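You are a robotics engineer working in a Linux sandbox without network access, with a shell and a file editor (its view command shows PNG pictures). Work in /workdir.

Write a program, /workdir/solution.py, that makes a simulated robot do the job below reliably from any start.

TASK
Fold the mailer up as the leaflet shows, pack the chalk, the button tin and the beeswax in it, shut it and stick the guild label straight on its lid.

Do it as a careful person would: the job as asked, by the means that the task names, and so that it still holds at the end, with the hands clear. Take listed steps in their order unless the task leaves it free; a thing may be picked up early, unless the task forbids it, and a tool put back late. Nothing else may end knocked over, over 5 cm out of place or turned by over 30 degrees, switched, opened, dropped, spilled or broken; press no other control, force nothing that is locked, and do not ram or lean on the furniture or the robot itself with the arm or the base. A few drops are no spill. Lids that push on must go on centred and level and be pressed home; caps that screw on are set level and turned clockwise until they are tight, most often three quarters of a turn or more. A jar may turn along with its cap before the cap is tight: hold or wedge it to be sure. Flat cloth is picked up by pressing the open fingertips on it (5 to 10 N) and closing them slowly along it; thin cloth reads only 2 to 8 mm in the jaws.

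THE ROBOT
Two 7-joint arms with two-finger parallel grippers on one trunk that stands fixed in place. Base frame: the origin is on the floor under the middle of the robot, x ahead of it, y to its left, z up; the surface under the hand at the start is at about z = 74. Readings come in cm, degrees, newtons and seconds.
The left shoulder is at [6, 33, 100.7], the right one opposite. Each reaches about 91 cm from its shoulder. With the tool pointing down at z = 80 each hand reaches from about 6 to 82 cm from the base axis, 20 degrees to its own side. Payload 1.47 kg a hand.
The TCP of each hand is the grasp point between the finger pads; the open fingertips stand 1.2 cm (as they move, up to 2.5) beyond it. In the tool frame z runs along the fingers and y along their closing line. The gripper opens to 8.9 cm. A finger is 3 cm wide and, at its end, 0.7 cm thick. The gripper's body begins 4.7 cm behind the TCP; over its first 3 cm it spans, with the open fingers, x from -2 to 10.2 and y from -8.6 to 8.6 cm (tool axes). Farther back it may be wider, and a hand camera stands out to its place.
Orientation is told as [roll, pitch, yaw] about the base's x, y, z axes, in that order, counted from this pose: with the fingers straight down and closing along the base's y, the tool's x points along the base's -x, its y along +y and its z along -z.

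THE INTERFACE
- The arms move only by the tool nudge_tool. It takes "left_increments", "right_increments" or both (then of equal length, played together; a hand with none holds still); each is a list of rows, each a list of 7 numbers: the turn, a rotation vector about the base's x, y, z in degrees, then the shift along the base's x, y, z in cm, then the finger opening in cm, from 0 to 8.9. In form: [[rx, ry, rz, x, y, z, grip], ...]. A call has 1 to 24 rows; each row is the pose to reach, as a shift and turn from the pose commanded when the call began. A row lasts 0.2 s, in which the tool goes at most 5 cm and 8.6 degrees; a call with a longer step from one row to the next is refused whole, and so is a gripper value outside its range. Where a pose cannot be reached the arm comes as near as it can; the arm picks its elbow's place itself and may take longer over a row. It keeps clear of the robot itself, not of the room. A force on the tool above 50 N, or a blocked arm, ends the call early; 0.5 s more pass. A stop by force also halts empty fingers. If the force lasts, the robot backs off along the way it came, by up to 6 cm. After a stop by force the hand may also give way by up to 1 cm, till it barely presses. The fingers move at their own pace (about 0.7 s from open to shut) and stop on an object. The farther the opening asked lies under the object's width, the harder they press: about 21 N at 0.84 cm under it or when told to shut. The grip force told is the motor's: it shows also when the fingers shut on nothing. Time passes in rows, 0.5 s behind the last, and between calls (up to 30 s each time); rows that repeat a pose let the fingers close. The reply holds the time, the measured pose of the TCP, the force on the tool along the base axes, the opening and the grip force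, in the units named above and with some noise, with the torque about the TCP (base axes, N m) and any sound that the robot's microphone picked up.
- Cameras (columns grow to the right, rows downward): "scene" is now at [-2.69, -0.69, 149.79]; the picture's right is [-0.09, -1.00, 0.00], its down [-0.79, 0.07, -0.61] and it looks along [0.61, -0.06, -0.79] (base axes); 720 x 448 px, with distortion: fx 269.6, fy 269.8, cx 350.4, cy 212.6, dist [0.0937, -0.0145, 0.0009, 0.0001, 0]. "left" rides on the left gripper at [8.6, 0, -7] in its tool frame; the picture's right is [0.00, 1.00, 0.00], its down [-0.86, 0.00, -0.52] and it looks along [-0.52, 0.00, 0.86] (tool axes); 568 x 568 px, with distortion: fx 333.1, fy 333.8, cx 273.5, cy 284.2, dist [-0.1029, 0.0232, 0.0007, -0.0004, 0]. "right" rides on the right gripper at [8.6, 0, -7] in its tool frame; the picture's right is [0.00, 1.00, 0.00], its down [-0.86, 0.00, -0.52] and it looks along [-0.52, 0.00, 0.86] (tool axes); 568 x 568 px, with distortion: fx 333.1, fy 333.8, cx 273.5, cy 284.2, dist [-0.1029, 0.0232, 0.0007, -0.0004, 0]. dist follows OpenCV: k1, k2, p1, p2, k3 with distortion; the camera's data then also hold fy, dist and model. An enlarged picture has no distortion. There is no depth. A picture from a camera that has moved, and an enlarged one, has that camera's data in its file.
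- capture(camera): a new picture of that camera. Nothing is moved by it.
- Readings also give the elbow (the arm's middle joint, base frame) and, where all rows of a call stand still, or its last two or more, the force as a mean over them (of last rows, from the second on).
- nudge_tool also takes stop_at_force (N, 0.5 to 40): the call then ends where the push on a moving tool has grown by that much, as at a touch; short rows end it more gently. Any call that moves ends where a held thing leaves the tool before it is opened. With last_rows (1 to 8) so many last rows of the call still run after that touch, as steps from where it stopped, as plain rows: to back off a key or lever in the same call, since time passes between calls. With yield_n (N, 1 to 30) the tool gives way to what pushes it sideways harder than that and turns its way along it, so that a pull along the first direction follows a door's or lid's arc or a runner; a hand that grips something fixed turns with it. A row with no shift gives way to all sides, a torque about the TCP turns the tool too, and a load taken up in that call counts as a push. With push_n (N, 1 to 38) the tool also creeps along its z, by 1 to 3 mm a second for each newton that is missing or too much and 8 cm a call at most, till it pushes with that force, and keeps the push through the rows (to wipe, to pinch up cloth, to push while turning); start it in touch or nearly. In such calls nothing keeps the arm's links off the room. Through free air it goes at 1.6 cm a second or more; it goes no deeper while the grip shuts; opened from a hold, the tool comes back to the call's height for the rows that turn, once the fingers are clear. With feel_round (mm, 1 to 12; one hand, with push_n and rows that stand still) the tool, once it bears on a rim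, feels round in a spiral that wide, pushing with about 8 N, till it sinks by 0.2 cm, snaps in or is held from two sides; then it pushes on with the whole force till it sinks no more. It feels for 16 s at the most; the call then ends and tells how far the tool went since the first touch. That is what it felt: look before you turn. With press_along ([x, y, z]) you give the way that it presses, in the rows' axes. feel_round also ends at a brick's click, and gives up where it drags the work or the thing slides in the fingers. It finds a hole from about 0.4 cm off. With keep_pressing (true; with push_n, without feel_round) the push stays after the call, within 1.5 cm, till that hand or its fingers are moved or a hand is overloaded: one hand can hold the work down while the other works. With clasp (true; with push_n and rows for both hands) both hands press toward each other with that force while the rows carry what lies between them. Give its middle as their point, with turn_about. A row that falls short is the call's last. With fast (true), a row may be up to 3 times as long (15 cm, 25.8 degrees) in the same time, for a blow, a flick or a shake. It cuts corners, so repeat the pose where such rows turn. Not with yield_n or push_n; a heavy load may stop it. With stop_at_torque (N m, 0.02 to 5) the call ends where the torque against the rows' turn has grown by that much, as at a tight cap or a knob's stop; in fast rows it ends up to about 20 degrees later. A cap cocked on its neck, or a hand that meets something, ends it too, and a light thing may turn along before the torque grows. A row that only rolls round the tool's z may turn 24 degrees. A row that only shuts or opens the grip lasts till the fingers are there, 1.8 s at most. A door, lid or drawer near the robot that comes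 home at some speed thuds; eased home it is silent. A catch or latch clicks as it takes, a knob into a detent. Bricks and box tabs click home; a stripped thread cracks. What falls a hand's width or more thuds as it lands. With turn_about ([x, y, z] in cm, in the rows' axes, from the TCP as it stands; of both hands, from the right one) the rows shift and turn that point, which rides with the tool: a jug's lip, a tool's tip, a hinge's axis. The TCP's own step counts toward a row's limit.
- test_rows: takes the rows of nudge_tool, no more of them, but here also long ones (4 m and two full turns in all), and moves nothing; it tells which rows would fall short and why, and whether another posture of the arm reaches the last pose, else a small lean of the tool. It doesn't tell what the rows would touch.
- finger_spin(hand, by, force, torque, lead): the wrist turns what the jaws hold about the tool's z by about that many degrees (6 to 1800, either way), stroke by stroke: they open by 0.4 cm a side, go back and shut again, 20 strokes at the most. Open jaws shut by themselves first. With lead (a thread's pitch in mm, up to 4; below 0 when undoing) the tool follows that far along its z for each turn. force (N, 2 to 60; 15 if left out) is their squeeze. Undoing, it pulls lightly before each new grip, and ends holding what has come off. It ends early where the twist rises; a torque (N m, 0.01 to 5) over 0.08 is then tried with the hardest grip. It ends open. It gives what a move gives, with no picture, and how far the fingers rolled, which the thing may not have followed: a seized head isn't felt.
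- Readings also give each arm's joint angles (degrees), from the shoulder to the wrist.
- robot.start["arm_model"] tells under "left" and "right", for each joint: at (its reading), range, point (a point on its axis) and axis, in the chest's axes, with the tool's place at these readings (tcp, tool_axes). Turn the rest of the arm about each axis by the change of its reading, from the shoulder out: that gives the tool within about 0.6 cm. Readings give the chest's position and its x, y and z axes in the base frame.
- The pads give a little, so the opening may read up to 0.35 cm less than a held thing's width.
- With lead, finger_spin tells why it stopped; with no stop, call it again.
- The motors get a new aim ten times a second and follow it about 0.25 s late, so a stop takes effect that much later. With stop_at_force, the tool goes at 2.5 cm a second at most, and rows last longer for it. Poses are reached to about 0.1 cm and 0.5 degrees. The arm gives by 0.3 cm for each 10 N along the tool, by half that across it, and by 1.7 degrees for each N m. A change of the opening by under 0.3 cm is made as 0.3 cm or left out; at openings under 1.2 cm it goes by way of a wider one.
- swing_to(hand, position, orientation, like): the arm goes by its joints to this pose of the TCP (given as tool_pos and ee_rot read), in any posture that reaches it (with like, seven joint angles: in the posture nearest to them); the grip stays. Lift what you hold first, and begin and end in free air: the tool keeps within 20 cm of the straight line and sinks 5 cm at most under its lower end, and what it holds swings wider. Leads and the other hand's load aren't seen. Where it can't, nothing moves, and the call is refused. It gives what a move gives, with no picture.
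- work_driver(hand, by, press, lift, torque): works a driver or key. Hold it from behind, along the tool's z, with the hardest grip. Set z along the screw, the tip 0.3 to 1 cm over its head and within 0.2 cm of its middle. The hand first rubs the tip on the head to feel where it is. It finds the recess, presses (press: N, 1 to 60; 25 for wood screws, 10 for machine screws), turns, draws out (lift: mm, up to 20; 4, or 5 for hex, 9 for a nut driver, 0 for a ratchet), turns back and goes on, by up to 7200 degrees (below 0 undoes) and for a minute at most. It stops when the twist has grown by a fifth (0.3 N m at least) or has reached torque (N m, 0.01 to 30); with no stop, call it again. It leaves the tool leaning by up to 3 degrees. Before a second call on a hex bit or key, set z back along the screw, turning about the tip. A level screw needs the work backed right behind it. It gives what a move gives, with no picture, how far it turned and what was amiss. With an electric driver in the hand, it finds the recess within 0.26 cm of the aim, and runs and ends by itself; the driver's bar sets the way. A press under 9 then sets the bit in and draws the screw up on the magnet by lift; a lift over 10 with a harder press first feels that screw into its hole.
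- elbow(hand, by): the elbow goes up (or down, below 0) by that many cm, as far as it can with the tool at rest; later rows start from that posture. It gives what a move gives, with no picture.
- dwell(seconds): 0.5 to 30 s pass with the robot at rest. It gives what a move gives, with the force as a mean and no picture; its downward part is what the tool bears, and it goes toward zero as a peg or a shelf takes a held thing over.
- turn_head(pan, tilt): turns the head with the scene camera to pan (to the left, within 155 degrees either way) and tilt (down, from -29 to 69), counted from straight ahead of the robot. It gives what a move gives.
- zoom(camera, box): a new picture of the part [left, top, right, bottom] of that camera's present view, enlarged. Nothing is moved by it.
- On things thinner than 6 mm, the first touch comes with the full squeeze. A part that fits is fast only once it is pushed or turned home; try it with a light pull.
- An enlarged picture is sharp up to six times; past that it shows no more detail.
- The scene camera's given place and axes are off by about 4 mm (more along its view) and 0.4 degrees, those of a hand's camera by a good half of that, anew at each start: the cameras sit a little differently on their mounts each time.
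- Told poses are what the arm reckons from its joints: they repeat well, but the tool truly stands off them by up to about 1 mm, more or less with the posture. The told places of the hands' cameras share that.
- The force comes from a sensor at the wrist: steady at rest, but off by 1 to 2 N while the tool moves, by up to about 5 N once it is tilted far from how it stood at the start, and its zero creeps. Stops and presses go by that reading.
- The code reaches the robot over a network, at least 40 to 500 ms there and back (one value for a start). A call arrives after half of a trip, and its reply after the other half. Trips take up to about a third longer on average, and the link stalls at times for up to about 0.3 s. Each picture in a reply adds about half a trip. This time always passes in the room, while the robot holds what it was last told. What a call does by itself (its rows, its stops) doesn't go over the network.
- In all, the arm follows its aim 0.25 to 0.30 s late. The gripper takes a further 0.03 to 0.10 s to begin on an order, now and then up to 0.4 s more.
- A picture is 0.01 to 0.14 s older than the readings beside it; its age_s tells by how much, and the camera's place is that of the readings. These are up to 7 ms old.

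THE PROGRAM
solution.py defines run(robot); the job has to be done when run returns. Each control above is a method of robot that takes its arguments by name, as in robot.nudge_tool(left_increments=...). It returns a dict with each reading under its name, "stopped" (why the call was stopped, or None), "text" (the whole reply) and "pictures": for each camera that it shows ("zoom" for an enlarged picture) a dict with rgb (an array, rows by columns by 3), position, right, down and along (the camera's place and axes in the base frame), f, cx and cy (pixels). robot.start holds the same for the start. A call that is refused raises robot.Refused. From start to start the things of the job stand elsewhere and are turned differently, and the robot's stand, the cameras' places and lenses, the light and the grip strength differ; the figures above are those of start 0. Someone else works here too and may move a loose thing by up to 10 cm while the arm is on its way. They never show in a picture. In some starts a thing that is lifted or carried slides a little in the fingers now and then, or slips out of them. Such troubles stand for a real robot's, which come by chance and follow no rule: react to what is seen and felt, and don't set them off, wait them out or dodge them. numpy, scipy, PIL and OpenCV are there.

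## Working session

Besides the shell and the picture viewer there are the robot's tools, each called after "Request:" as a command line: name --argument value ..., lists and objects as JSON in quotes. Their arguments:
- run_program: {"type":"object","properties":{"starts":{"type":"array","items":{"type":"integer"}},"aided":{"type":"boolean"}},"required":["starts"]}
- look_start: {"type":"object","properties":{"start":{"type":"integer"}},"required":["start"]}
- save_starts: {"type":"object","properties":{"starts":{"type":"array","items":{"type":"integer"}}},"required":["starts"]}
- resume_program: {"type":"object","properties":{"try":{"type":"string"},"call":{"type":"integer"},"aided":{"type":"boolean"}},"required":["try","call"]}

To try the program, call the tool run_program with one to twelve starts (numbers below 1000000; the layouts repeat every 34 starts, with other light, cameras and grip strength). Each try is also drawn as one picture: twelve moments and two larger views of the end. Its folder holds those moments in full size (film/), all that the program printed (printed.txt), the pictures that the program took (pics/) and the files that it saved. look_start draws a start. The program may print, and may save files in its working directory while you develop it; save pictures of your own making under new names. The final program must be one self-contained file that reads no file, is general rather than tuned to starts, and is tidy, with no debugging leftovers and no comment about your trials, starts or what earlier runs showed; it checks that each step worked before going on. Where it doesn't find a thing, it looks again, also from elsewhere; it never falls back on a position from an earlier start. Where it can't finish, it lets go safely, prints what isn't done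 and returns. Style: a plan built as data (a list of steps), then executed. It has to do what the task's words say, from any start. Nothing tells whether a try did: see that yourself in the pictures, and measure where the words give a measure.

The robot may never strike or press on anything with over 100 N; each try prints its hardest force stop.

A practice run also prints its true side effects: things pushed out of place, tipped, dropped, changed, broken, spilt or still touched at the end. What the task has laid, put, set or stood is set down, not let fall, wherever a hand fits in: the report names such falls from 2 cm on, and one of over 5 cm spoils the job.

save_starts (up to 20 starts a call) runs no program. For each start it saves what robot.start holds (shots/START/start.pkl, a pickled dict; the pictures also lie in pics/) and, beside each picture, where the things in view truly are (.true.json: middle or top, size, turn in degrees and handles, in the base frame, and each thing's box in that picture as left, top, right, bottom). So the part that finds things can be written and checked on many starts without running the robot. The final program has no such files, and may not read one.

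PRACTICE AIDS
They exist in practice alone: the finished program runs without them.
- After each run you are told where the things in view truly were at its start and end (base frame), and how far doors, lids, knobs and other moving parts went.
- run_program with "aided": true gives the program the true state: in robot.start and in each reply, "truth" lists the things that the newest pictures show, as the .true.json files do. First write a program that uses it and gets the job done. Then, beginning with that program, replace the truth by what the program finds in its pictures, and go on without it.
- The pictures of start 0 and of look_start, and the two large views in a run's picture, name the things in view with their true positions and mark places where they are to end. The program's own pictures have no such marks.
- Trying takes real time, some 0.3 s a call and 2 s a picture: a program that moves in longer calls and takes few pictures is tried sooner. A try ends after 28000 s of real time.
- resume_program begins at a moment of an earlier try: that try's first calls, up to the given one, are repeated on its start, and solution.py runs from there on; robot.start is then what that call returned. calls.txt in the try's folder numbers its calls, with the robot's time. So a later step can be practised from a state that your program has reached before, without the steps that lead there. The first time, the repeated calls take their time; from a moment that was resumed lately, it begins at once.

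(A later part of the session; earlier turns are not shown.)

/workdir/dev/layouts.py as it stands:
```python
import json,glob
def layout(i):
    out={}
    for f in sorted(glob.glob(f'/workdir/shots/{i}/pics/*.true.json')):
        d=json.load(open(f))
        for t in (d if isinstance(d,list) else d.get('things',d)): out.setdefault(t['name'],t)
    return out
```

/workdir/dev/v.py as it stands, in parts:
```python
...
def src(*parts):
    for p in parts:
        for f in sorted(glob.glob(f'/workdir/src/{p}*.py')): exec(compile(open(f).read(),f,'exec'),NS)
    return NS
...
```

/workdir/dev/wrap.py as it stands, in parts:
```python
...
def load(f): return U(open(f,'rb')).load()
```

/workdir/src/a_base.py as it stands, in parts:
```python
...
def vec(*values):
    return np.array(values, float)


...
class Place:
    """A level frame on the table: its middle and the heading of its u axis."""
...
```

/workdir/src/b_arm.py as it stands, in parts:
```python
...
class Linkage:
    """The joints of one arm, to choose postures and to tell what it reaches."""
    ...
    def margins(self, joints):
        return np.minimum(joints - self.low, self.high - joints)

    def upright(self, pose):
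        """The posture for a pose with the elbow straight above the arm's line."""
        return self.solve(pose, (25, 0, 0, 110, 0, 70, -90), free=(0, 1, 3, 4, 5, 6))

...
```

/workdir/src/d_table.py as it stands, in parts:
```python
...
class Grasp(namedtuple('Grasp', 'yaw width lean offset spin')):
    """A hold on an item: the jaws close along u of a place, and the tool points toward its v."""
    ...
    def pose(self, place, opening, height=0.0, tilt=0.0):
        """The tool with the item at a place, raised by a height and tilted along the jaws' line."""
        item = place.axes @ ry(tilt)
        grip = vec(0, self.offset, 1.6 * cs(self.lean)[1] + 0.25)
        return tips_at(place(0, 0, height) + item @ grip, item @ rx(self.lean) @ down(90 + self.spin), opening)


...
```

```bash
cd /workdir; cat src/e_fold.py
```

```text
# ---------------------------------------------------------------- folding
# A crease springs back by almost half of its bend, so each one is bent well past square.

def ready(job, left=None, right=None):
    """Bring the hands to stances in free air, with their elbows up."""
    for hand, stance in ((job.left, left), (job.right, right)):
        if stance:
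            hand.travel(hand.pose_of(stance))


def pinch(hand, stance, least=0.15):
    """Shut the jaws on card, at a stance."""
    hand.go(stance)
    if not least < hand.width < 1.6:
        raise Failed(f'the {hand.name} hand has not got hold of the mailer')


def fold_front_wall(job):
    """A closed finger cams the overhanging front wall up, while the other hand holds the base down."""
    left, right = job.left, job.right

    def finger(v, z, lean):
        c, s = cs(lean)
        return 4, v - 0.65 * c, z - 0.65 * s, 0, -lean, 90, 0

    def wall(angle, radius):
        c, s = cs(angle)
        return vec(-5.15 - radius * c - 0.14 * s, 0.14 + radius * s - 0.14 * c)

    def past_edge(angle, depth, lean, bite):
        c, s = cs(lean)
        return finger(*wall(angle, 6.1 - bite) + (depth * s - 0.62 * c, -depth * c - 0.62 * s), lean)

    def on_face(angle, radius, lean):
        return finger(*wall(angle, radius), lean)

    job.look(limit=70)
    if norm(job.box.origin - job.bench.origin) > 1.5:
        bring_mailer(job)
    ready(job, right=(12, -13, 13, 0, -7, 90, 0), left=(9, 2, 13, 0, 35, 0, 4))
    job.rig.go({right: [(12, -13, 10), (8, -13, 8)], left: [(7, 2, 8), (-3, 1.4, 1)]})
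    left.press(26)
    right.go((4, -14.5, 4, 0, -28), past_edge(0, 3.2, 28, -1.2))
    right.go(*[past_edge(angle, depth, 28, bite) for angle, depth, bite in (
        (0, 3.2, 0), (0, 3.1, 0.3), (4, 2.9, 0.3), (10, 2.7, 0.3), (20, 2.4, 0.3), (30, 2.1, 0.2))], step=0.6)
    right.go(*[past_edge(angle, 1.8, lean, 0) for angle, lean in ((40, 27), (50, 26), (60, 25))],
            *[on_face(angle, 4.5, 25) for angle in range(70, 111, 10)],
            on_face(120, 4.5, 30), on_face(130, 4.5, 35), on_face(156, 4.5, 35), step=1)
    job.rig.dwell(3)
    right.go(on_face(120, 4.7, 30), on_face(100, 4.7, 25), on_face(80, 4.7, 25),
            (4, -9, 5), (4, -10, 14, 0, 0), (22, -8, 14))
    left.shift((0, 0, 2.5))
    left.go((4, 2, 12, 10, 10, 30), (18, -2, 14, 20, 0, 60))
    job.look({'front': 80, 'left front ear': -9, 'right front ear': -9})


def on_front(opening=0.0, radius=3.2, raised=0.0, angle=80):
    """The jaws astride the front wall, folded by an angle, with the base raised about the back crease."""
    c, s = cs(angle)
    v, z = -10.3 - radius * c, radius * s
    c, s = cs(raised)
    return (4 + (radius - 3.2) * 0.6, 5.15 + v * c + z * s, 0.14 - v * s + z * c,
            36, raised + angle - 90, 90, opening)


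def start_back_crease(job):
    """Hold the back wall down and lift the base by the front wall; pressed flat again, it raises the lid."""
    left, right = job.left, job.right
    ready(job, left=(14, 8.2, 13, 35, 0, 90, 0), right=(10, -4, 13, 30, -10, 90, 4.5))
    right.go(on_front(4.5, 9.5), on_front(4.5), step=3)
    pinch(right, on_front())
    left.go((5, 8.2, 1.6, 40))
    left.press(10)
    right.go(*[on_front(raised=angle) for angle in range(5, 51, 5)])
    job.rig.dwell(1.5)
    landed = right.go(*[on_front(raised=angle) for angle in range(45, 24, -5)], stop_at_force=10)
    left.shift((0, 0, 1.5))
    left.go((19, 8.2, 12))
    if not landed:
        right.go(*[on_front(raised=angle) for angle in range(20, -1, -5)], stop_at_force=10)
    right.grip(4.5)
    right.go(on_front(4.5, 10), (16, -3, 13))
    ready(job, right=(14.8, -1.5, 13, 45, 0, 90, 4))
    right.go((14.8, -1.5, 1.8))
    right.press(22)
    job.look({'back': 17})
    if job.creases['back'] < 12:
        raise Failed('the lid has not risen from the table')


def fold_back_wall(job):
    """Sweep the lid up with open jaws, then bend the back wall over with a closed finger."""
    left, right = job.left, job.right

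    def astride(v, z, a=2.0):
        return a, v - OPEN / 2, z, 0, 0, 90, OPEN

    def lid_end(angle):
        return vec(5.15, -2.8) + 21.55 * vec(*cs(angle))

    def behind(angle, radius, lean):
        (c, s), (lean_c, lean_s) = cs(angle), cs(lean)
        return (2, 5.15 + radius * c + 0.14 * s + 0.65 * lean_c, 0.14 + radius * s - 0.14 * c - 0.65 * lean_s,
                0, lean, 90, 0)

    ready(job, left=(12, 20, 16, 0, 0, 90, OPEN))
    left.go(astride(26.6, 13, 5), astride(26.6, 8, 4), astride(26.6, 3.6, 4))
    left.go(*[astride(*lid_end(angle), a=4 if angle < 40 else 2) for angle in range(18, 110, 10)], step=3)
    left.go(*[astride(*lid_end(angle)) for angle in (95, 80, 65, 52)], astride(21.8, 15, 5), astride(21.8, 19.5, 5),
            (5, 22.3, 18.5, 0, -3, 90, 0), (5, 22.3, 18.5), (5, 22.5, 12.5, 0, 0))
    left.go(*[(2, *lid_end(angle) + (1.27, 0)) for angle in (48, 55, 65, 75, 85)], behind(95, 18.7, 0),
            behind(105, 18.7, 5), behind(115, 18.5, 10), behind(120, 16, 15), behind(122, 4.8, 20), step=3)
    left.go(*[behind(angle, 4.6, 20) for angle in (132, 142, 160)], step=1)
    job.rig.dwell(3)
    left.go(behind(140, 4.7, 20), behind(125, 4.8, 20), behind(121, 16, 15), behind(115, 18.5, 10),
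            behind(100, 18.7, 0), behind(80, 18.7, 0), (2, 11, 25), (18, 11, 25))
    right.shift((0, 0, 2.5))
    right.go((22, 0, 14, 30))
    job.look({'back': 78, 'left back ear': -6, 'right back ear': -6})
    if job.creases['back'] < 62:
        raise Failed('the back wall does not stand')


def on_lid(angle, opening=0.0, out=0.0, raised=0.0):
    """The jaws astride the lid and its tuck flap, with the back wall folded by an angle."""
    (c, s), radius = cs(angle), 15.2 + out
    return 5.8 + out * 0.6, 5.15 + radius * c, 0.14 + radius * s + raised, 40, 90 - angle, 90, opening


def hold_lid(job):
    """Unless it does so already, the left hand steadies the mailer by its lid."""
    left, angle = job.left, job.creases['back']
    if not left.pinching:
        ready(job, left=on_lid(angle, 7, 12), right=(22, 0, 14, 30, 0, 90, 0))
        left.go(on_lid(angle, 7, 8), on_lid(angle, 7), step=3)
        pinch(left, on_lid(angle))
        left.go(on_lid(77, raised=-0.1))
        job.look({'back': 77}, limit=30)


def on_side_wall(opening=0.0, tilt=0.0, raised=0.0):
    """The jaws astride a locked side wall, with the mailer tilted about that wall's foot."""
    c, s = cs(tilt)
    return 9.46 - 0.47 * c + 3.3 * s, -0.5, 0.47 * s + 3.3 * c + raised, tilt, -20, 0, opening


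def touching(point, normal, lean_a, lean_v, spin):
    """The stance in which a closed finger touches, at a point, a face with a given normal."""
    corners = np.array([(x, y, -start) for half, _, outer, start in FINGER_PARTS
                        for x in (-half, 0, half) for y in (-outer, outer)])
    corners = corners @ (rx(-lean_v) @ ry(lean_a) @ down(90 - spin)).T
    normal = unit(normal)
    depth = corners @ normal
    contact = np.average(corners, 0, np.exp((depth.min() - depth) / 0.15))
    contact -= normal * (contact @ normal - depth.min())
    return (*(vec(*point) - contact), lean_a, lean_v, spin, 0)


def bend_ear(job, hand, stance_at):
    """Push an ear in and far over; stance_at gives the finger's stance for each of its angles."""
    hand.go(*map(stance_at, range(0, 151, 15)))
    job.rig.dwell(3)
    hand.go(*map(stance_at, (135, 115, 95, 75)))


def fold_right_ears(job):
    right = job.right
    hold_lid(job)
    for end, z in ((-1, 2.1), (1, 1.85)):
        def stance_at(ear):
            c, s = cs(ear)
            v = 5.15 + z * cs(80)[0] - 3.3 * s + 0.14 * c + 0.65 * np.clip((90 - ear) / 15, -1, 1)
            lean = (42, 0) if end < 0 else (np.interp(ear, (45, 110), (48, 46)), np.interp(ear, (30, 100), (0, -17)))
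            return 10.1 + 3.3 * c + 0.14 * s, end * v, z, *lean, 90, 0

        right.go((17, 2 * end, 7, *stance_at(0)[3:]), (18, 9 * end, 6), (stance_at(0)[0], 9 * end, z))
        bend_ear(job, right, stance_at)
        right.go((15, 2.5 * end, 3), (17, 2 * end, 7))
    right.go((24, 0, 10, 45, 0))
    job.look({'right front ear': 85, 'right back ear': 85})


def raise_outer_wall(job, hand):
    """From under the side flap, lift it until it stands."""
    def under(angle):
        lean, late = np.interp(angle, (15, 60), (45, 0)), np.interp(angle, (55, 88), (0, 1))
        (c, s), (lean_c, lean_s), half = cs(angle), cs(lean), np.interp(lean, (0, 8), (1.27, 1.6))
        return (9.3 + 13 * c - 2.4 * lean_s + half * lean_c, np.interp(angle, (15, 55, 88), (-3, -1.6, 2.3)),
                max(0.14 + 13 * s - 2.4 * lean_c - half * lean_s, 1.4) + 0.65 * late, lean, -24 * late, 2 * lean, 0)

    hand.go(*map(under, (20, 25, 30, 37, 45, 52, 60, 70, 80, 88)), step=2)
    if job.fit(job.box, {f'{hand.name} outer': 85})[2] > 40:
        raise Failed('the side flap has not risen')


def jaws(inner, outer, z, lean=24):
    """The jaws astride a side wall, with the pads at two values of a."""
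    return (inner + outer) / 2, 2.3, z + 1.6 * cs(lean)[1], 0, -lean, 0, outer - inner


def roll_inner_wall(hand):
    """Roll the inner wall over the ears and draw it up against the outer wall."""
    def rolling(angle, opening):
        c, s = cs(angle)
        inner = 9.95 - 4.95 * s + 0.14 * c
        return jaws(inner, inner + opening, 6.3 + 4.95 * c + 0.14 * s)

    hand.go(rolling(10, 0), rolling(30, 0), rolling(30, 2.8), rolling(30, 5.6), rolling(30, 5.6), step=1.5)
    hand.go(rolling(45, 5.6), rolling(60, 5.6), rolling(75, 5.6), jaws(4.6, 10.2, 6.6), jaws(4.5, 10.1, 5.6), step=1)
    hand.go(jaws(4.6, 9.8, 4.6), jaws(4.9, 9.6, 3.4), jaws(5.3, 9.5, 2.2), jaws(5.8, 9.5, 1.2), jaws(6.3, 9.5, 0.8),
            step=0.6)
    hand.go(jaws(7.2, 9.5, 0.8), jaws(7.9, 9.5, 0.9), *[jaws(8.62, 9.37, 0.9)] * 3, step=0.5)


def press_wall(hand, inner, outer):
    """Bear down on a side wall's top with the palm, the pads at two values of a."""
    for z in (0.8, 0.4, 0.1, -0.15, -0.4, -0.65):
        hand.go(jaws(inner, outer, z, 33), step=0.25)
        if hand.force[2] > 25:
            break
    hand.go(jaws(inner, outer, 1.2, 33), step=0.4)


def seat_tab(job, hand):
    """Press the wall until its tab clicks into the slot; the jaws ease first, to let the ears settle."""
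    clicks = job.rig.clicks
    for inner in (8.55, 8.45, 8.62, 8.5):
        hand.go(jaws(8.15, 9.45, 1, 28), jaws(inner, 9.37, 1, 30), jaws(inner, 9.37, 1.2, 33), step=0.25)
        press_wall(hand, inner, 9.37)
        if job.rig.clicks > clicks:
            break
    hand.go(*[jaws(7.2, 10.7, 1.7, 33)] * 2)


def check_locked(job, side):
    parts = [f'{side} {part}' for part in ('front ear', 'back ear', 'outer', 'top', 'inner')]
    job.look({'lid': 0, **dict.fromkeys(('front', 'back', *parts), 90)})


def lock_right_wall(job):
    """The left hand lifts the mailer by its lid, so that a right finger gets under the side flap."""
    left, right = job.left, job.right
    hold_lid(job)
    job.rig.go({left: [on_lid(80), on_lid(76, raised=6.5)], right: [(26, -3, 5, 45, 0, 90, 0), (25, -3, 1.4)]})
    right.go((21.5, -3, 1.4))
    if left.go(on_lid(80, raised=0.2), stop_at_force=9) or not left.pinching:
        right.go((27, -3, 1.4))
        raise Failed('the lid has slid in the jaws')
    left.go(on_lid(86), on_lid(90, raised=-0.15), step=2)
    raise_outer_wall(job, right)
    roll_inner_wall(right)
    left.go(on_lid(90))
    left.go(on_lid(90, 5))
    left.go(on_lid(90, 5, 9), (12, -2, 22, 36, -5), on_front(4.5, 9.5), on_front(4.5))
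    pinch(left, on_front())
    left.go(on_front(angle=88.5), turn=2)
    seat_tab(job, right)
    left.go(*[on_front(4.5, angle=88.5)] * 2)
    job.rig.go({left: [on_front(4.5, 10, angle=90), (20, -6, 14)], right: [(9, -2, 9), (16, -4, 14)]})
    check_locked(job, 'right')


def hold_right_wall(job):
    """Unless it does so already, the right hand steadies the mailer by its locked wall."""
    right = job.right
    if not right.pinching:
        ready(job, left=(22, 0, 14, 30, 0, 90, 0), right=(11, -2, 13, 0, -20, 0, 3.5))
        right.go((9, -2, 12), on_side_wall(3.5))
        pinch(right, on_side_wall(), 0.6)
        right.go(on_side_wall(raised=-0.4))
        job.look(limit=30)


def fold_left_ears(job):
    left = job.left
    hold_right_wall(job)
    for end in (-1, 1):
        def stance_at(ear, clear=0.0):
            c, s = cs(ear)
            point = (9 + 3.3 * c + (0.14 + clear) * s, end * (5.15 - 3.3 * s + (0.14 + clear) * c), 4.3)
            return touching(point, (s, end * c, 0), 70, -5, 100)

        outside = stance_at(0, 2)
        left.go((17, 2 * end, 7, *outside[3:]), (17, outside[1], outside[2] + 0.5), outside)
        bend_ear(job, left, stance_at)
        left.go((15, 2.5 * end, 4))
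    left.go((19, 1, 7, 45, 0, 90))
    job.look({'left front ear': 85, 'left back ear': 85})


def lock_left_wall(job):
    """The right hand tilts the mailer, so that a left finger gets under the side flap."""
    left, right = job.left, job.right
    hold_right_wall(job)
    job.rig.go({left: [(26, -3, 7, 45, 0, 90, 0), (25, -3, 4)], right: [on_side_wall(tilt=4), on_side_wall(tilt=9)]})
    left.go((25, -3, 1.4), (21.5, -3, 1.4))
    right.go(on_side_wall(tilt=4), on_side_wall(), on_side_wall(raised=-0.3), turn=3)
    raise_outer_wall(job, left)
    roll_inner_wall(left)
    seat_tab(job, left)
    press_wall(left, 7.2, 10.7)
    right.go(on_side_wall(), on_side_wall(3.5), on_side_wall(3.5), jaws(7.2, 10.7, 1.7, 33))
    press_wall(right, 7.2, 10.7)
    job.rig.go({hand: [(9, -2, 9), (16, -4, 14), (24, -4, 18)] for hand in (left, right)})
    check_locked(job, 'left')


# ---------------------------------------------------------------- packing

# Where each item goes (u, v), and the tilt that keeps the gripper's knuckles off the side walls.
PACKING = {'button tin': (-4.7, 1.6, 15), 'beeswax': (4.9, 1.6, -15), 'chalk': (0, -0.6, 0)}


def lies_inside(job, name):
    picture = job.rig.close_up(job.box(0, 0, 2), 12)
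    place = find_thing(picture, name, covered([job.box.world(flat(oblong(16, 9)))]))
    return place is not None and np.all(np.abs(job.box.local(place.origin)[:2]) < (7.5, 4))


def put_in(job, name):
    """Carry an item low to the mailer's left side, lift it over the wall and set it down."""
    hand = job.left
    u, v, tilt = PACKING[name]

    def over(u, v, turn=0):
        return Place(job.box(u, v), job.box.yaw + turn)

    taken = pick_up(job, name, packing_grasps(name))
    if taken is None:
        put_aside(job, name, covered([job.box.world(flat(FOLDING_FLOOR))]))
        taken = pick_up(job, name, packing_grasps(name))
    if taken is None:
        raise Failed(f'there is no hold on the {name} that fits into the mailer')
    grasp, place = taken
    height = CARD + grasp.width / 2 * abs(cs(tilt)[1])
    carry(hand, grasp, *lifted(job, place), (over(-25, -1, 15), 2.6, 0), (over(-22, -1, 15), 9, 0),
          (over(-12, -1), height + 10, tilt), (over(u, -0.5), height + 9, tilt), (over(u, v), height + 6, tilt))
    set_down(hand, grasp, over(u, v), height, tilt, gap=0.7)
    wide = hand.aim.opening
    hand.move(grasp.pose(over(u, v), wide, height + 6, tilt), grasp.pose(over(u, -1), wide, height + 10, tilt),
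              grasp.pose(over(-25, -1, 15), wide, 13))


def pack(job, name):
    if not lies_inside(job, name):
        put_in(job, name)
        if not lies_inside(job, name):
            raise Failed(f'the {name} is not in the mailer')
    del job.loose[name]


# ---------------------------------------------------------------- shutting

def on_rim(opening=0.0, raised=0.0, out=0.0):
    """The jaws astride the top of a side wall, near its front end."""
    return 8.99, -1.6 - 0.57 * out, 4.6 + 0.82 * out + raised, 0, -35, 0, opening


def hold_rim(hand):
    if not hand.pinching:
        hand.travel(hand.pose_of(on_rim(3, 9)))
        hand.go(on_rim(3, 6), on_rim(3))
        pinch(hand, on_rim(), 0.6)
        hand.go(on_rim(raised=-0.3))


def free_rim(hand):
    if hand.pinching:
        hand.go(on_rim(), on_rim(3), on_rim(3))
        hand.go(on_rim(3, out=7), (18, -5, 15, 10, -20))


def fold_tuck_flap(job):
    """Take the flap between almost shut jaws and turn it like a key."""
    hand = job.left

    def fork(angle, opening, out=0.0):
        (c, s), (lean_c, lean_s) = cs(angle), cs(55)
        radius = 2.4 + out * lean_c
        return 4.5 + out * lean_s, 5.15 - radius * s, 16.2 + radius * c, 55, -angle, 270, opening

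    hold_rim(job.right)
    job.look()
    ready(job, left=(22, 3, 26, 0, 0, 270, 5))
    hand.go(fork(0, 5, 8))
    hand.straighten()
    hand.go(fork(0, 5))
    hand.go(fork(0, 0.35), fork(0, 0.35))
    hand.go(*[fork(angle, 0.35) for angle in range(5, 111, 5)])
    job.rig.dwell(2)
    hand.go(*[fork(angle, 0.35) for angle in np.linspace(110, 58, 8)[1:]], fork(58, 3), fork(58, 3), fork(58, 3, 7))
    hand.go((24, 0, 24, 30, 0, 270, 0))
    job.look({'tuck': 58})


def fold_wing(job, side):
    """Push a wing in, then shut the jaws on it and the lid to bend it right over."""
    hand, holder = (job.left, job.right) if side == 'left' else (job.right, job.left)
    z, lean = 11.4, 65

    def pushing(angle, radius, clear=0.0):
        c, s = cs(angle)
        point = (8.2 + radius * c + (0.14 + clear) * s, 5.15 - radius * s + (0.14 + clear) * c, z)
        return (*touching(point, (s, c, 0), lean, 0, 90)[:2], z, lean, 0, 90, 0)

    def astride(a, front, rear):
        return a + 1.6 * cs(lean)[0], (front + rear) / 2, z, lean, 0, 90, rear - front

    hold_rim(holder)
    free_rim(hand)
    hand.travel(hand.pose_of((19, 3, 16, lean, 0, 90, 0)))
    job.look()
    hand.go((17, 5, z + 3), (17, 8, z + 2), pushing(0, 4.5, 1.5))
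    hand.go(*[pushing(angle, radius) for angle, radius in ((0, 4.5), (15, 4.5), (30, 4.4), (45, 4.2), (60, 4))],
            step=1.2)
    hand.go(astride(10.3, 2.3, 5.8), astride(10.3, 2.3, 5.8), astride(8.3, 2, 5.8), astride(6.5, 2.3, 5.6),
            astride(5, 2.4, 5.4), step=1)
    hand.go(astride(5, 3.1, 5.3), astride(5, 3.8, 5.3), astride(5, 3.8, 5.3))
    job.rig.dwell(2)
    hand.go(astride(5, 2.4, 5.7), astride(5, 2.4, 5.7), astride(8, 2, 5.8), astride(14, 2, 5.8), step=1.5)
    hand.go((20, 3, 16))
    job.look({f'{side} wing': 89})


def shut_lid(job):
    """One open jaw leads the tuck flap in behind the front wall while the other brings the lid down."""
    hand = job.right

    def across_corner(lid, tuck, on_lid_at, on_tuck_at):
        c, s = cs(lid)
        along, normal = vec(-c, s), vec(s, c)
        corner = vec(5.15, 6.24) + 9.96 * along
        c, s = cs(tuck)
        first = corner - on_lid_at * along + 0.14 * normal
        second = corner + on_tuck_at * (along * c - normal * s) + 0.14 * (normal * c + along * s)
        return 3, *(first + second) / 2, 0, -heading(first - second), 90, norm(first - second)

    def leading(lid):
        return across_corner(lid, *[np.interp(lid, (27, 60, 90), values)
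                                    for values in ((120, 116, 112), (3.3, 3.2, 1.7), (3, 3.8, 4.3))])

    def on_top(lid, from_end=3.0, raised=0.0):
        c, s = cs(lid)
        radius = 9.96 - from_end
        return 3, 2.65 - radius * c + 0.14 * s, 6.24 + radius * s + 0.14 * c + raised, 0, 0, 90, 5

    free_rim(job.left)
    ready(job, left=(22, -8, 16, 0, 0, 45, 3), right=(16, 3, 25, 20, 0, 90, 4.6))
    job.look()
    hand.go((3, 3.6, 23, 0, 0), (3, 3.9, 19.5, 0, 0, 90, 4))
    hand.go((3, 3.5, 16.3, 0, 0, 90, 4.4), *map(leading, (90, 82, 75, 67, 60, 52, 45, 38, 32, 26)), step=1)
    hand.go(on_top(25, 3.3), on_top(15), on_top(8), step=0.7)
    hand.go(on_top(3), on_top(0), on_top(0, raised=-0.3), step=0.3)
    job.rig.dwell(2)
    hand.go(on_top(0, raised=2), step=1)
    hand.go(on_top(0, raised=9), (22, 0, 18))
    job.look({'lid': 90, 'tuck': 90})
    if job.creases['lid'] < 84:
        raise Failed('the lid does not stay shut')
```

```bash
cd /workdir; cat src/f_label.py src/g_plan.py dev/wrap.py dev/chain.py dev/lg dev/sub.py
```

```text
# ---------------------------------------------------------------- the label

LABEL_GRIP = -0.78      # v of the fingertips on the label: just short of the feeder's lip
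LIP_TOUCH = -0.3        # v of the slightly open fingertips when the lower one meets that lip


def at_label(place, side, v, z, opening=0.0, roll=0.0):
    """The jaws, one above the other and pitched by 30 degrees, at the front edge of a label."""
    along, across = vec(0, cs(30)[0], -cs(30)[1]), vec(side, 0, 0)
    rotation = place.axes @ np.column_stack([across, np.cross(along, across), along]) @ rz(roll)
    return tips_at(place(0, v, z), rotation, opening)


def label_goal(job):
    return Place(job.box(1, 0.15), job.box.yaw)


def label_posture(hand, place, side, heights):
    """The cost and the joints of the best posture from which a label is reached at all heights."""
    for cost, joints in hand.linkage.postures(at_label(place, side, -5, heights[0])):
        lower = [hand.linkage.solve(at_label(place, side, v, z), joints) for v in (-5, 0) for z in heights]
        if all(other is not None and hand.linkage.margins(other).min() > 2 for other in lower):
            return cost + sum(np.maximum(0, 12 - hand.linkage.margins(other)).sum() for other in lower), joints
    return np.inf, None


def face_label(job):
    """Bring the right hand in front of the label. Gives the label's place and the camera's side."""
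    hand = job.right
    for _ in range(4):
        job.hands_aside()
        place = job.find('label')
        place = job.find('label', job.rig.close_up(place(0, 0, 7.6), 12))
        options = {side: label_posture(hand, place, side, (15, 7.3)) for side in (1, -1)}
        side = min(options, key=lambda s: options[s][0] + label_posture(hand, label_goal(job), s, (16, 7.2))[0])
        if options[side][1] is None:
            raise Failed('the label is out of reach')
        hand.grip(2.5)
        hand.fly(at_label(place, side, -5, 15), options[side][1])
        seen = find_thing(hand.picture(), 'label', distances(covered([place.world(flat(ring(1, 6)))])) < 4)
        if seen and norm(seen.origin - place.origin) < 1.2 and abs(seen.yaw - place.yaw) < 6:
            return Place((seen.origin + place.origin) / 2, place.yaw), side
    raise Failed('the label does not stay in one place')


def feel_lip(hand, place, side):
    """The label's place, set right by touching the feeder's lip beneath it."""
    hand.move(at_label(place, side, -5, 7.4, 2.5), at_label(place, side, -1.6, 7.4, 2.5),
              at_label(place, side, LIP_TOUCH - 0.8, 7.75, 1.2), step=2)
    unloaded = hand.force
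    for v in np.arange(-0.6, 0.7, 0.15):
        hand.move(at_label(place, side, LIP_TOUCH + v, 7.75, 1.2))
        if place.axes[:, 1] @ (unloaded - hand.force) > 2.5:
            return Place(place(0, place.local(hand.tips())[1] - LIP_TOUCH), place.yaw)
    return place


def take_label(job):
    """Pinch the label's free edge, and rock it until it comes off the feeder."""
    hand = job.right
    place, side = face_label(job)
    place = feel_lip(hand, place, side)

    def gripping(v=0.0, z=0.0, opening=0.0, roll=0.0):
        return at_label(place, side, LABEL_GRIP + v, 7.46 + z, opening, roll)

    hand.move(gripping(-0.1, 0.1, 1.2))
    unloaded = hand.force
    for depth in (0, 0.1, -0.1, 0.2):
        hand.move(gripping(depth, opening=1), *[gripping(depth)] * 4)
        for roll in (8, -8, 14, -14, 17) if hand.width < 0.2 else ():
            hand.move(gripping(depth, roll=roll), turn=2)
            hand.move(gripping(depth), turn=2)
            hand.move(gripping(depth - 0.3, 0.3), step=0.3)
            if norm(hand.force - unloaded) < 4:
                hand.load = 'label'
                hand.move(gripping(-3, 3), step=1)
                hand.move(gripping(-5, 9))
                job.label_side = side
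                return
            hand.move(gripping(depth), step=0.3)
        hand.move(*[gripping(depth, opening=2.5)] * 3)
    raise Failed('the label does not come off its feeder')


def see_label(picture, place, z, pitch=0):
    """Where a picture shows the label near a place, or None; it is at z, and dips by a pitch, at its grip."""
    size = int(picture.scale(place(0, 0, z)) * 0.6) | 1
    paper = cv2.morphologyEx(picture.mask('label').astype(np.uint8), cv2.MORPH_CLOSE, np.ones((size, size))) > 0
    sheet = flat(SHAPES['label'].outline) - (0, LABEL_GRIP, 0)

    def solids(values):
        return [Place(values[:2], values[2]).world(sheet @ rx(values[3]) + (0, LABEL_GRIP, z))]

    score = paper * 1.0 - ((picture.mask('card') | picture.mask('wood')) & ~paper)
    best = picture.fit(score, solids, (*place.origin[:2], place.yaw, pitch), (0.4, 0.4, 3, pitch / 5))
    shown = paper[picture.silhouette(solids(best)) > 0].mean()
    return Place(best[:2], best[2]) if shown > 0.4 and norm(best[:2] - place.origin[:2]) < 4 else None


def stick_label(job):
    """Lay the label on the lid, and tack its far edge down with the left hand before letting go."""
    left, right = job.left, job.right
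    if not right.load:
        take_label(job)
    job.look()
    goal, side = label_goal(job), job.label_side
    right.fly(at_label(goal, side, -5, 16), label_posture(right, goal, side, (16, 7.2))[1])
    right.move(at_label(goal, side, LABEL_GRIP, 9.5))
    ready(job, left=(16, 4, 20, 40, 5, 90, 0))
    left.go((5, 3.5, 15))
    seen = see_label(left.picture(), goal, 9.5, 30)
    seen = seen or see_label(job.rig.close_up(goal(0, 0, 9), 10), goal, 9.5, 30)
    if seen is None:
        right.lose_load()
    skew = goal.yaw - seen.yaw
    aim = Place(goal.origin + rz(skew) @ (goal.origin - seen.origin), goal.yaw + skew)
    right.move(at_label(aim, side, LABEL_GRIP, 9.5))
    right.move(at_label(aim, side, LABEL_GRIP, 7.2), step=0.4)
    right.load = None
    left.go((2, 2.3, 10, 25, 15), (-1, 2.3, 7.6))
    left.go((-1, 2.3, 6.15), step=0.3)
    right.move(*[at_label(aim, side, LABEL_GRIP, 7.5, 0.8)] * 3)
    right.shift(-4 * right.aim.rotation[:, 2], step=0.4)
    right.shift(job.box.axes @ (0, -2, 4))
    right.shift(job.box.axes @ (18, 0, 6))
    left.go((-1, 2.3, 9), (2, 0, 9, 0, 0))


def rub_label_down(job):
    hand = job.left
    for u, v in itertools.product((1, -1.8, 3.8), (2.15, 0.15, -1.85)):
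        hand.go((-u, v, 7.5, 0, 0, 90, 0), (-u, v, 6.5))
        hand.move(*[hand.aim] * 5, push_n=10)
        hand.go((-u, v, 7.5))
    job.hands_aside()
    job.look()
    seen = see_label(job.rig.close_up(job.box(0, 0, 6.4), 10), label_goal(job), 6.4)
    if (seen is None or abs(wrap(seen.yaw - job.box.yaw)) > 5
            or np.any(np.abs(job.box.local(seen.origin)[:2]) > (4, 2))):
        raise Failed('the label is not straight on the lid')


# ---------------------------------------------------------------- the plan

Step = namedtuple('Step', 'what action arguments tries')

PLAN = [
    Step('check the head camera', calibrate, (), 2),
    Step('bring the flat mailer to the front of the table', bring_mailer, (), 4),
    Step('fold the front wall up', fold_front_wall, (), 2),
    Step('start the back crease', start_back_crease, (), 4),
    Step('fold the back wall up', fold_back_wall, (), 1),
    Step('fold the right ears in', fold_right_ears, (), 2),
    Step('roll the right wall in and lock it', lock_right_wall, (), 4),
    Step('fold the left ears in', fold_left_ears, (), 2),
    Step('roll the left wall in and lock it', lock_left_wall, (), 3),
    *[Step(f'pack the {name}', pack, (name,), 4) for name in ITEMS],
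    Step('fold the tuck flap', fold_tuck_flap, (), 2),
    Step('fold the left wing', fold_wing, ('left',), 2),
    Step('fold the right wing', fold_wing, ('right',), 2),
    Step('shut the lid', shut_lid, (), 1),
    Step('take the label', take_label, (), 3),
    Step('stick the label on the lid', stick_label, (), 3),
    Step('press the label down', rub_label_down, (), 2),
]


def let_go(job, hand):
    """Set down what a hand carries, open it, and draw it back, up and out to its own side."""
    try:
        hand.resync()
        if hand.load:
            hand.load = None
            hand.shift((0, 0, TABLE + 0.5 - hand.tips()[2]), step=1, stop_at_force=5)
        if hand.tips()[2] < TABLE + 26:
            hand.grip(min(hand.width + 2, OPEN))
            hand.shift(-7 * hand.aim.rotation[:, 2], step=2)
            hand.shift((0, 0, max(0, TABLE + 14 - hand.tips()[2])))
            hand.shift((0, -hand.side * max(0, 24 + hand.side * hand.tips()[1]), 0))
    except (Failed, job.rig.robot.Refused) as trouble:
        print(f'The {hand.name} hand could not draw back: {trouble}')


def attempt(job, step):
    """Do a step; after a mishap get clear, find the mailer again and start over. True if it worked."""
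    for turn in range(step.tries):
        try:
            if turn and job.creases:
                job.look(limit=70)
            step.action(job, *step.arguments)
            return True
        except (Failed, job.rig.robot.Refused) as trouble:
            print(f'Trouble on trying to {step.what}: {trouble}')
            for hand in (job.left, job.right):
                if hand.load != 'label' or turn == step.tries - 1:
                    let_go(job, hand)
    return False


def run(robot):
    job = Job(robot)
    for index, step in enumerate(PLAN):
        if not attempt(job, step):
            print('Not done:', '; '.join(rest.what for rest in PLAN[index:]))
            return
    print('The mailer is folded, packed, shut and labelled.')


# ======== dev wrapper
import pickle, os, re, sys, time, traceback
TR={}; FRESH={}; NCALL=[0]; LOG=open('log.txt','a',buffering=1); J=[None]; NP=[0]
def log(*a): print(*a,file=LOG)
def ang(): return ' '.join(f"{''.join(w[0] for w in k.split()[1:]) if len(k.split())>2 else k.split()[1]}={t['now']:.0f}" for k,t in sorted(FRESH.items()) if abs(t.get('now',0))>=1.5)
def variant(n):
    m=re.search(r'start(\d+)',os.getcwd()); return (int(m.group(1))//34)%n if m else 0
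_call=Rig.call
def call(self,control,**k):
    f=sys._getframe(1); st=[]
    while f:
        if f.f_code.co_name not in ('call','play','move','go','<lambda>','swing','shift','attempt','run','<module>','grip','_look','look','<dictcomp>','<listcomp>','fly','travel','press','dwell','ready','pinch') and f.f_code.co_filename==call.__code__.co_filename: st.append(f'{f.f_code.co_name}:{f.f_lineno-f.f_code.co_firstlineno}')
        f=f.f_back
    try: r=_call(self,control,**k)
    except self.robot.Refused as e: log('  REFUSED',control,*st[:2],str(e)[:150]); raise
    NCALL[0]+=1
    for t in r.get('truth',[]):
        o=TR.get(t['name'])
        if o and t['name'] in ('mailer','label feeder',*ITEMS) and norm(vec(*o['centre'])-t['centre'])>1.5: log('  MOVED',t['name'],o['centre'],o['yaw'],'>',t['centre'],t['yaw'])
    if 'truth' in r: FRESH.clear(); FRESH.update({t['name']:t for t in r['truth']}); TR.update(FRESH)
    if control in('nudge_tool','swing_to','dwell'):
        hs=[h for h in (self.left,self.right) if h.name+'_increments' in k or k.get('hand')==h.name or control=='dwell']; B=self.box or Place((0,0),0); s=''
        for h in hs:
            p=B.local(h.tips()); F=h.force@B.axes; s+=f" {h.name[0]}({h.side*p[0]:.2f},{p[1]:.2f},{p[2]:.2f}) F({h.side*F[0]:.0f},{F[1]:.0f},{F[2]:.0f}) w{h.width:.2f}"
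            t=TR.get('guild label')
            if st and st[0].startswith(('feel_lip','take_label')) and t:
                if 'lab' not in TR: TR['lab']=dict(t)
                L=Place(TR['lab']['centre'],TR['lab']['yaw']); s=f" L{L.local(h.tips()).round(2)} F{(h.force@L.axes).round(1)} w{h.width:.2f} lab{L.local(t['centre']).round(1)} {t['yaw']-L.yaw:.0f}"
            m=h.linkage.margins(h.joints)
            if m.min()<8: s+=f' J{m.argmin()+1}!{m.min():.0f}'
        ex=[l[:140] for l in r['text'].split('\n') if l and not l.startswith(('clock','left_','right_','chest','head pan','left joints allow','right joints allow')) and 'stops so far' not in l]
        log(f"{NCALL[0]} t{r['clock']:.0f}",control[:2],st[0] if st else '',s,ang(),*(['>>']+ex if ex else []))
    return r
Rig.call=call
_init=Picture.__init__
def init(self,data,e=0):
    _init(self,data,e); NP[0]+=1; self.n=NP[0]; f=sys._getframe(2).f_code.co_name
    if SAVE: pickle.dump(dict(rgb=cv2.imencode('.png',self.rgb)[1],eye=self.eye,axes=self.axes,focus=self.focus,centre=self.centre,distortion=self.distortion,extra=dict(truth=dict(TR),creases=dict(J[0].creases),box=J[0].box and (J[0].box.origin,J[0].box.yaw))),open(f'p{NCALL[0]:03d}_{f}.pkl','wb'))
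Picture.__init__=init
def terr(n,p,per=360):
    t=TR.get({'label':'guild label'}.get(n,n))
    if p is None or not t: return f'{n}: {p and p.origin[:2].round(1)}'
    return f"{n}: err {(p.origin[:2]-t['centre'][:2]).round(2)} {wrap(p.yaw-t['yaw'],per):.1f}"
_ft=find_thing
def find_thing(pic,name,within=1):
    p=_ft(pic,name,within); log('  see',terr(name,p,{'chalk':180,'beeswax':60,'button tin':1e-6}.get(name,360))); return p
_fm=fit_mailer
def fit_mailer(pic,place,angles,free=(),stride=1):
    r=_fm(pic,place,angles,free,stride); log('  see',terr('mailer',r[0]),r[0].origin[:2].round(2),round(r[0].yaw,1),{k:round(v) for k,v in r[1].items()},'misfit',round(r[2],1),'|',ang()); return r
_fe=finger_error
def finger_error(*a):
    e=_fe(*a); log('  fingers',e.round(2)); return e
_sl=see_label
def see_label(*a):
    p=_sl(*a)
    if p is None: log('  see held None'); return p
    log('  see held',terr('label',p),TR.get('guild label',{}).get('foot_top_z'),'box yaw',round(J[0].box.yaw,1),'label',round(p.yaw,1),J[0].box.local(p.origin).round(2)); return p
_lg=let_go
def let_go(job,hand):
    log('  !! TROUBLE',str(sys.exc_info()[1])[:100]); _lg(job,hand)
SAVE=True; RESUME=None; STOP=None
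def run(robot):
    first=0
    if RESUME:
        job,first,NCALL[0]=load(RESUME); job.rig.robot=robot
    else: job=Job(robot)
    J[0]=job
    for index,step in list(enumerate(PLAN))[first:STOP]:
        dump(job,index); log('==',index,step.what,'call',NCALL[0])
        if not attempt(job,step): print('FAILED at',index,step.what,'call',NCALL[0]); break
    else: dump(job,index+1); print('done; call',NCALL[0])
    after(job)
def after(job): pass
class P(pickle.Pickler):
    def persistent_id(s,o):
        if isinstance(o,type) and globals().get(o.__name__) is o and o.__name__!='Rotation': return o.__name__
        if o is J[0].rig.robot: return 'robot'
class U(pickle.Unpickler):
    def persistent_load(s,i): return globals().get(i)
def dump(job,index):
    job.rig.reply={k:v for k,v in job.rig.reply.items() if k!='pictures'}
    P(open(f'state{index}.pkl','wb')).dump((job,index,NCALL[0]))
def load(f): return U(open(f,'rb')).load()
def chain(s='right'):
    t=lambda n:TR['mailer '+n]['now']
    o,w,i=t(s+' outer wall'),t(s+' wall top'),t(s+' inner wall'); a,z=9.32,.14
    for L,th in ((6.12,o),(.67,o+w),(6.25,o+w+i)): a+=L*cs(th)[0]; z+=L*cs(th)[1]
    m=TR.get('mailer'); B=J[0].box
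    log(f"      chain {o:.1f} {w:.1f} {i:.1f} tab a={a:.2f} z={z:.2f} fw={t('front wall'):.1f} bw={t('back wall'):.1f} box",B.local(m['centre']).round(2),round(m['yaw']-B.yaw,1))
_go=Hand.go
def go(self,*a,**k):
    r=_go(self,*a,**k)
    if sys._getframe(1).f_code.co_name=='seat_tab': chain(self.name)
    return r
Hand.go=go
#!/usr/bin/env python3
"lg run [fromstep [tostep]] [keep-regex]: compact log"
import sys,re,glob
f=glob.glob(f'/workdir/runs/{sys.argv[1]}*/log.txt'); a=int(sys.argv[2]) if len(sys.argv)>2 else 0; b=int(sys.argv[3]) if len(sys.argv)>3 else 99
keep=sys.argv[4] if len(sys.argv)>4 else None
for g in sorted(f):
    if len(f)>1: print('#####',g.split('/')[-2])
    k=-1; last={}
    for l in open(g):
        l=l.rstrip()
        if l.startswith('=='): k=int(l.split()[1])
        def sub(m):
            n,x=m.group(1),int(m.group(2)); o=last.get(n)
            if o is not None and abs(o-x)<2: return ''
            last[n]=x; return m.group(0)
        if 'chain' not in l: l=re.sub(r' ([a-z]+)=(-?\d+)(?= |$)',sub,l)
        l=l.replace('-0,','0,').replace('-0)','0)').replace(' F(0,0,0)','').replace(' nu ',' ').replace('  ',' ')
        if a<=k<=b and (not keep or l.startswith('==') or re.search(keep,l)): print(l[:230])
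def sub(p,*pairs):
    p='/workdir/src/'+p; s=open(p).read()
    for a,b in pairs:
        if isinstance(a,tuple): i=s.index(a[0]); a=s[i:s.index(a[1],i)] if a[1] else s[i:]
        assert a in s,a
        s=s.replace(a,b)
    open(p,'w').write(s)
```

```bash
cd /workdir; python3 - <<'E'
p='dev/dry'; s=open(p).read()
s=s.replace("    job.look=look;","    job.fit=lambda p,c,s=1:(p,c,0); job.look=look;")
open(p,'w').write(s)
E
time dev/dry 2 1 19 2>&1 | cut -c1-200
```

```text
2 bench [46.  2.] t 670 calls 376
  park beeswax [65. 22.] > [65. 30.]
  slide (-1, 1) 53,2,-90 > 51,2,-90 > 49,2,-90 edge4.9 room4.4
  slide (1, 1) 49,2,-90 > 46,2,-90 > 46,2,-90 edge14.0 room8.3
   fold_front_wall:46 hh(1.2, 'pad', 'pad')
   fold_front_wall:50 hh(1.5, 'link', 'cam')
   bend_ear:161 rJOINT(7, 4)
   hold_rim:361 lcard(0.9, 'back', '')
   stick_label:121 hh(1.6, 'back', 'pad')
   stick_label:122 hh(1.5, 'back', 'pad')
   stick_label:123 hh(1.6, 'back', 'pad')
real	0m16.003s
user	0m15.857s
sys	0m0.353s
```

```bash
cd /workdir; nproc; time dev/dryall 1 2; grep -c . /tmp/dry.txt; cat /tmp/dry.txt | cut -c1-220
```

```text
2
41

0 bench [46  2] t 86 calls 48 P:beeswax [52 32] > [54 34] P:tin [47 19] > [44 36] | S(-1, 1) 56,-10,-36 > 53,0,-66 > 49,2,-90 edge1.4 room1.7
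2 bench [46  2] t 73 calls 39 P:beeswax [65 22] > [65 30] | S(-1, 1) 53,2,-90 > 51,2,-90 > 49,2,-90 edge4.9 room4.4
4 bench [46  4] t 71 calls 38 P:chalk [49 29] > [47 38] | S(-1, 1) 57,5,-171 > 49,4,-132 > 49,4,-90 edge2.5 room4.6
6 bench [46  2] t 89 calls 49
   carry:255 lREACH(2.3,)
   set_down:262 lREACH(2.3,)
   set_down:264 lREACH(2.3,)
   set_down:265 lREACH(2.1,)
   put_aside:290 lREACH(2.1,) P:chalk [86 20] > [80 30] P:tin [50 29] > [52 35] | S(1, -1) 52,-0,-60 > 49,2,-78 > 49,2,-90 edge5.0 room3.1
8 bench [46  4] t 67 calls 37 P:beeswax [52 28] > [55 36] | S(-1, 1) 58,7,-128 > 51,4,-108 > 49,4,-90 edge4.9 room0.9
10 bench [46  2] t 112 calls 59 P:tin [47 31] > [49 36] P:beeswax [47 22] > [58 35] | S(-1, 1) 61,-6,8 > 57,-2,6 > 57,0,0 edge3.4 room0.9 | S(1, -1) 57,0,0 > 49,2,-48 > 49,2,-90 edge2.5 room4.6
12 bench [49  4] t 104 calls 59 P:chalk [78 15] > [74 32] P:tin [74 23] > [66 33] P:beeswax [56 33] > [56 36] | S(-1, 1) 57,-1,-97 > 52,2,-96 > 52,4,-90 edge2.9 room4.8
14 bench [46  9] t 45 calls 24 | S(-1, 1) 53,9,-96 > 51,9,-96 > 49,9,-90 edge4.9 room4.2
16 bench [46  3] t 70 calls 37 P:tin [57 32] > [56 35] | S(-1, 1) 60,10,-156 > 49,3,-120 > 49,3,-90 edge4.9 room3.3
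18 bench [49  2] t 136 calls 71 P:tin [77 24] > [72 31] P:beeswax [66 22] > [66 37] P:chalk [59 31] > [56 39] | S(-1, 1) 71,-10,99 > 56,2,48 > 62,0,0 edge2.1 room2.3 | S(1, -1) 62,0,0 > 52,2,-48 > 52,2,-90 edge2.1 room4.
20 bench [46  2] t 108 calls 60
   put_aside:290 lREACH(0.5,) P:chalk [77 14] > [76 30] P:beeswax [64 16] > [65 30] P:tin [54 22] > [56 34] | S(-1, 1) 55,-9,-122 > 49,-4,-108 > 49,2,-90 edge4.9 room6.1
22 bench [46  2] t 69 calls 37 P:chalk [52 28] > [59 33] | S(-1, 1) 54,5,-156 > 49,2,-120 > 49,2,-90 edge3.5 room7.6
24 bench [49  2] t 98 calls 49 P:beeswax [57 22] > [55 35] | S(1, -1) 68,-5,132 > 60,-4,156 > 62,0,-180 edge2.1 room2.9 | S(-1, 1) 62,0,-180 > 52,2,-132 > 52,2,-90 edge2.1 room4.9
26 bench [46  2] t 91 calls 49 P:beeswax [49 34] > [50 36] P:tin [43 16] > [60 32] | S(-1, 1) 62,4,178 > 49,2,-132 > 49,2,-90 edge2.5 room0.1
28 bench [46  2] t 114 calls 60 P:beeswax [73 23] > [70 31] P:chalk [56 25] > [54 34] | S(-1, 1) 53,-6,29 > 55,0,12 > 57,0,0 edge3.0 room4.6 | S(1, -1) 57,0,0 > 49,2,-48 > 49,2,-90 edge2.5 room4.6
30 bench [46  3] t 86 calls 48 P:chalk [73 24] > [70 31] P:tin [49 30] > [49 37] | S(1, -1) 53,-3,-55 > 49,3,-72 > 49,3,-90 edge5.0 room4.3
32 bench [46  5] t 68 calls 37 P:tin [44 23] > [44 40] | S(-1, 1) 51,-5,-112 > 49,1,-102 > 49,5,-90 edge4.9 room1.5
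1 bench [49  2] t 110 calls 61 P:beeswax [82 11] > [78 30] P:chalk [75 16] > [68 30] P:tin [57 23] > [60 34] | S(-1, 1) 56,-10,-126 > 52,-4,-108 > 52,2,-90 edge2.9 room0.4
   go:397 rfeeder(0.3, 'link')
3 bench [46  2] t 102 calls 59 P:beeswax [74 17] > [72 33] P:tin [70 24] > [64 30] P:chalk [51 29] > [54 34] | S(-1, 1) 54,-2,-83 > 51,0,-84 > 49,2,-90 edge4.9 room2.7
5 bench [49  2] t 114 calls 60 P:chalk [64 30] > [64 32] P:beeswax [51 29] > [54 36] | S(1, -1) 60,-5,125 > 58,0,156 > 62,0,-180 edge2.1 room3.1 | S(-1, 1) 62,0,-180 > 52,2,-132 > 52,2,-90 edge2.1 room4.9
7 bench [46  2] t 100 calls 58 P:chalk [80 17] > [78 30] P:tin [69 18] > [68 30] P:beeswax [48 26] > [52 35] | S(-1, 1) 53,4,-105 > 49,2,-96 > 49,2,-90 edge4.9 room4.2
9 bench [49  2] t 97 calls 49 P:tin [70 26] > [70 42] | S(-1, 1) 58,2,43 > 60,6,18 > 62,0,0 edge2.1 room4.9 | S(1, -1) 62,0,0 > 52,2,-48 > 52,2,-90 edge2.1 room4.9
11 bench [46  2] t 103 calls 59 P:chalk [78 -2] > [76 30] P:beeswax [69 18] > [67 30] P:tin [51 22] > [55 34] | S(-1, 1) 47,-10,-100 > 49,-4,-102 > 49,2,-90 edge4.9 room7.7
13 bench [46  2] t 89 calls 49 P:beeswax [61 27] > [62 31] P:tin [47 29] > [49 36] | S(-1, 1) 61,5,-175 > 49,2,-132 > 49,2,-90 edge3.5 room0.7
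15 bench [46  4] t 103 calls 50 P:tin [59 22] > [64 32] | S(1, -1) 61,-3,64 > 53,4,126 > 57,2,-180 edge2.1 room3.7 | S(-1, 1) 57,2,-180 > 49,4,-132 > 49,4,-90 edge2.5 room3.8
17 bench [46  5] t 85 calls 48 P:beeswax [83 27] > [76 42] P:tin [67 27] > [59 36] | S(-1, 1) 57,6,-83 > 53,5,-90 > 49,5,-90 edge4.9 room0.1
19 bench [46  2] t 85 calls 48 P:chalk [58 26] > [62 32] P:beeswax [50  9] > [44 36] | S(-1, 1) 54,-12,-127 > 49,-4,-108 > 49,2,-90 edge4.9 room1.0
21 bench [46  7] t 85 calls 47 P:tin [51 26] > [58 38] P:beeswax [50 34] > [50 41] | S(-1, 1) 56,4,-121 > 49,7,-102 > 49,7,-90 edge4.9 room2.1
23 bench [49  2] t 67 calls 37 P:beeswax [74 23] > [68 38] | S(-1, 1) 57,7,-105 > 54,2,-96 > 52,2,-90 edge2.9 room4.3
25 bench [46  2] t 68 calls 37 P:tin [44 19] > [56 34] | S(-1, 1) 55,2,-78 > 51,2,-84 > 49,2,-90 edge4.9 room1.3
27 bench [49  2] t 104 calls 59 P:beeswax [72 18] > [70 30] P:tin [55 16] > [62 33] P:chalk [53 30] > [53 36] | S(-1, 1) 61,-8,-110 > 54,-2,-102 > 52,2,-90 edge2.9 room1.0
29 bench [46  2] t 72 calls 39 P:beeswax [61 28] > [63 30] | S(-1, 1) 48,6,-91 > 49,4,-90 > 49,2,-90 edge3.9 room8.3
31 bench [46  9] t 107 calls 59 P:beeswax [78 12] > [74 38] P:chalk [66 29] > [65 38] P:tin [55 31] > [55 41] | S(1, -1) 57,-5,-118 > 51,3,-102 > 49,9,-90 edge3.4 room0.7
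33 bench [46  2] t 142 calls 73 P:beeswax [70 13] > [70 31] P:chalk [58 13] > [62 34] P:tin [49 29] > [50 36] | S(-1, 1) 65,-16,57 > 55,-6,24 > 57,0,0 edge3.0 room2.8 | S(1, -1) 57,0,0 > 49,2,-48 > 49,2,-90 edge2.5 room4
real	1m6.422s
user	1m57.349s
sys	0m8.227s
```

```bash
cd /workdir; cat > /tmp/t1.py <<'E'
import sys,pickle; sys.path.insert(0,'/workdir/dev')
import v, numpy as np
S=v.src(''); globals().update(S)
st=pickle.load(open('/workdir/shots/6/start.pkl','rb'))
L=Linkage(st['arm_model']['left'],vec(*st['chest position']))
print(L.shoulder)
for spin,leans in ((180,(8,18,28,36,45,54)),(0,(8,18,20,28))):
  for lean in leans:
    s=''
    for out in (-45,0,25,45):
        g=Grasp(0,3.8,lean,lean/45,spin); ok=[]
        for r in range(36,90,1):
            p=Place(L.shoulder+vec(r,0,0),out-90)
            js=[L.upright(g.pose(p,6,h)) for h in (0,12)]
            if all(j is not None and L.margins(j).min()>6 for j in js): ok.append(r)
        s+=f' out{out}: {ok[0] if ok else None}-{ok[-1] if ok else None}'
    print(spin,lean,s)
E
python3 /tmp/t1.py
```

```text
[  5.99  32.99 100.72]
180 8  out-45: 36-73 out0: 36-75 out25: 36-74 out45: 36-73
180 18  out-45: 36-76 out0: 36-79 out25: 36-78 out45: 36-76
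180 28  out-45: 36-79 out0: 36-83 out25: 36-82 out45: 36-79
180 36  out-45: 36-81 out0: 38-85 out25: 36-84 out45: 36-81
180 45  out-45: 36-82 out0: 40-87 out25: 36-85 out45: 36-69
180 54  out-45: 36-83 out0: 42-87 out25: 36-77 out45: 36-70
0 8  out-45: 36-73 out0: None-None out25: 36-74 out45: 36-73
0 18  out-45: 36-76 out0: None-None out25: 36-78 out45: 36-76
0 20  out-45: 36-77 out0: None-None out25: 36-79 out45: 36-77
0 28  out-45: 36-79 out0: None-None out25: 36-82 out45: 36-79
```

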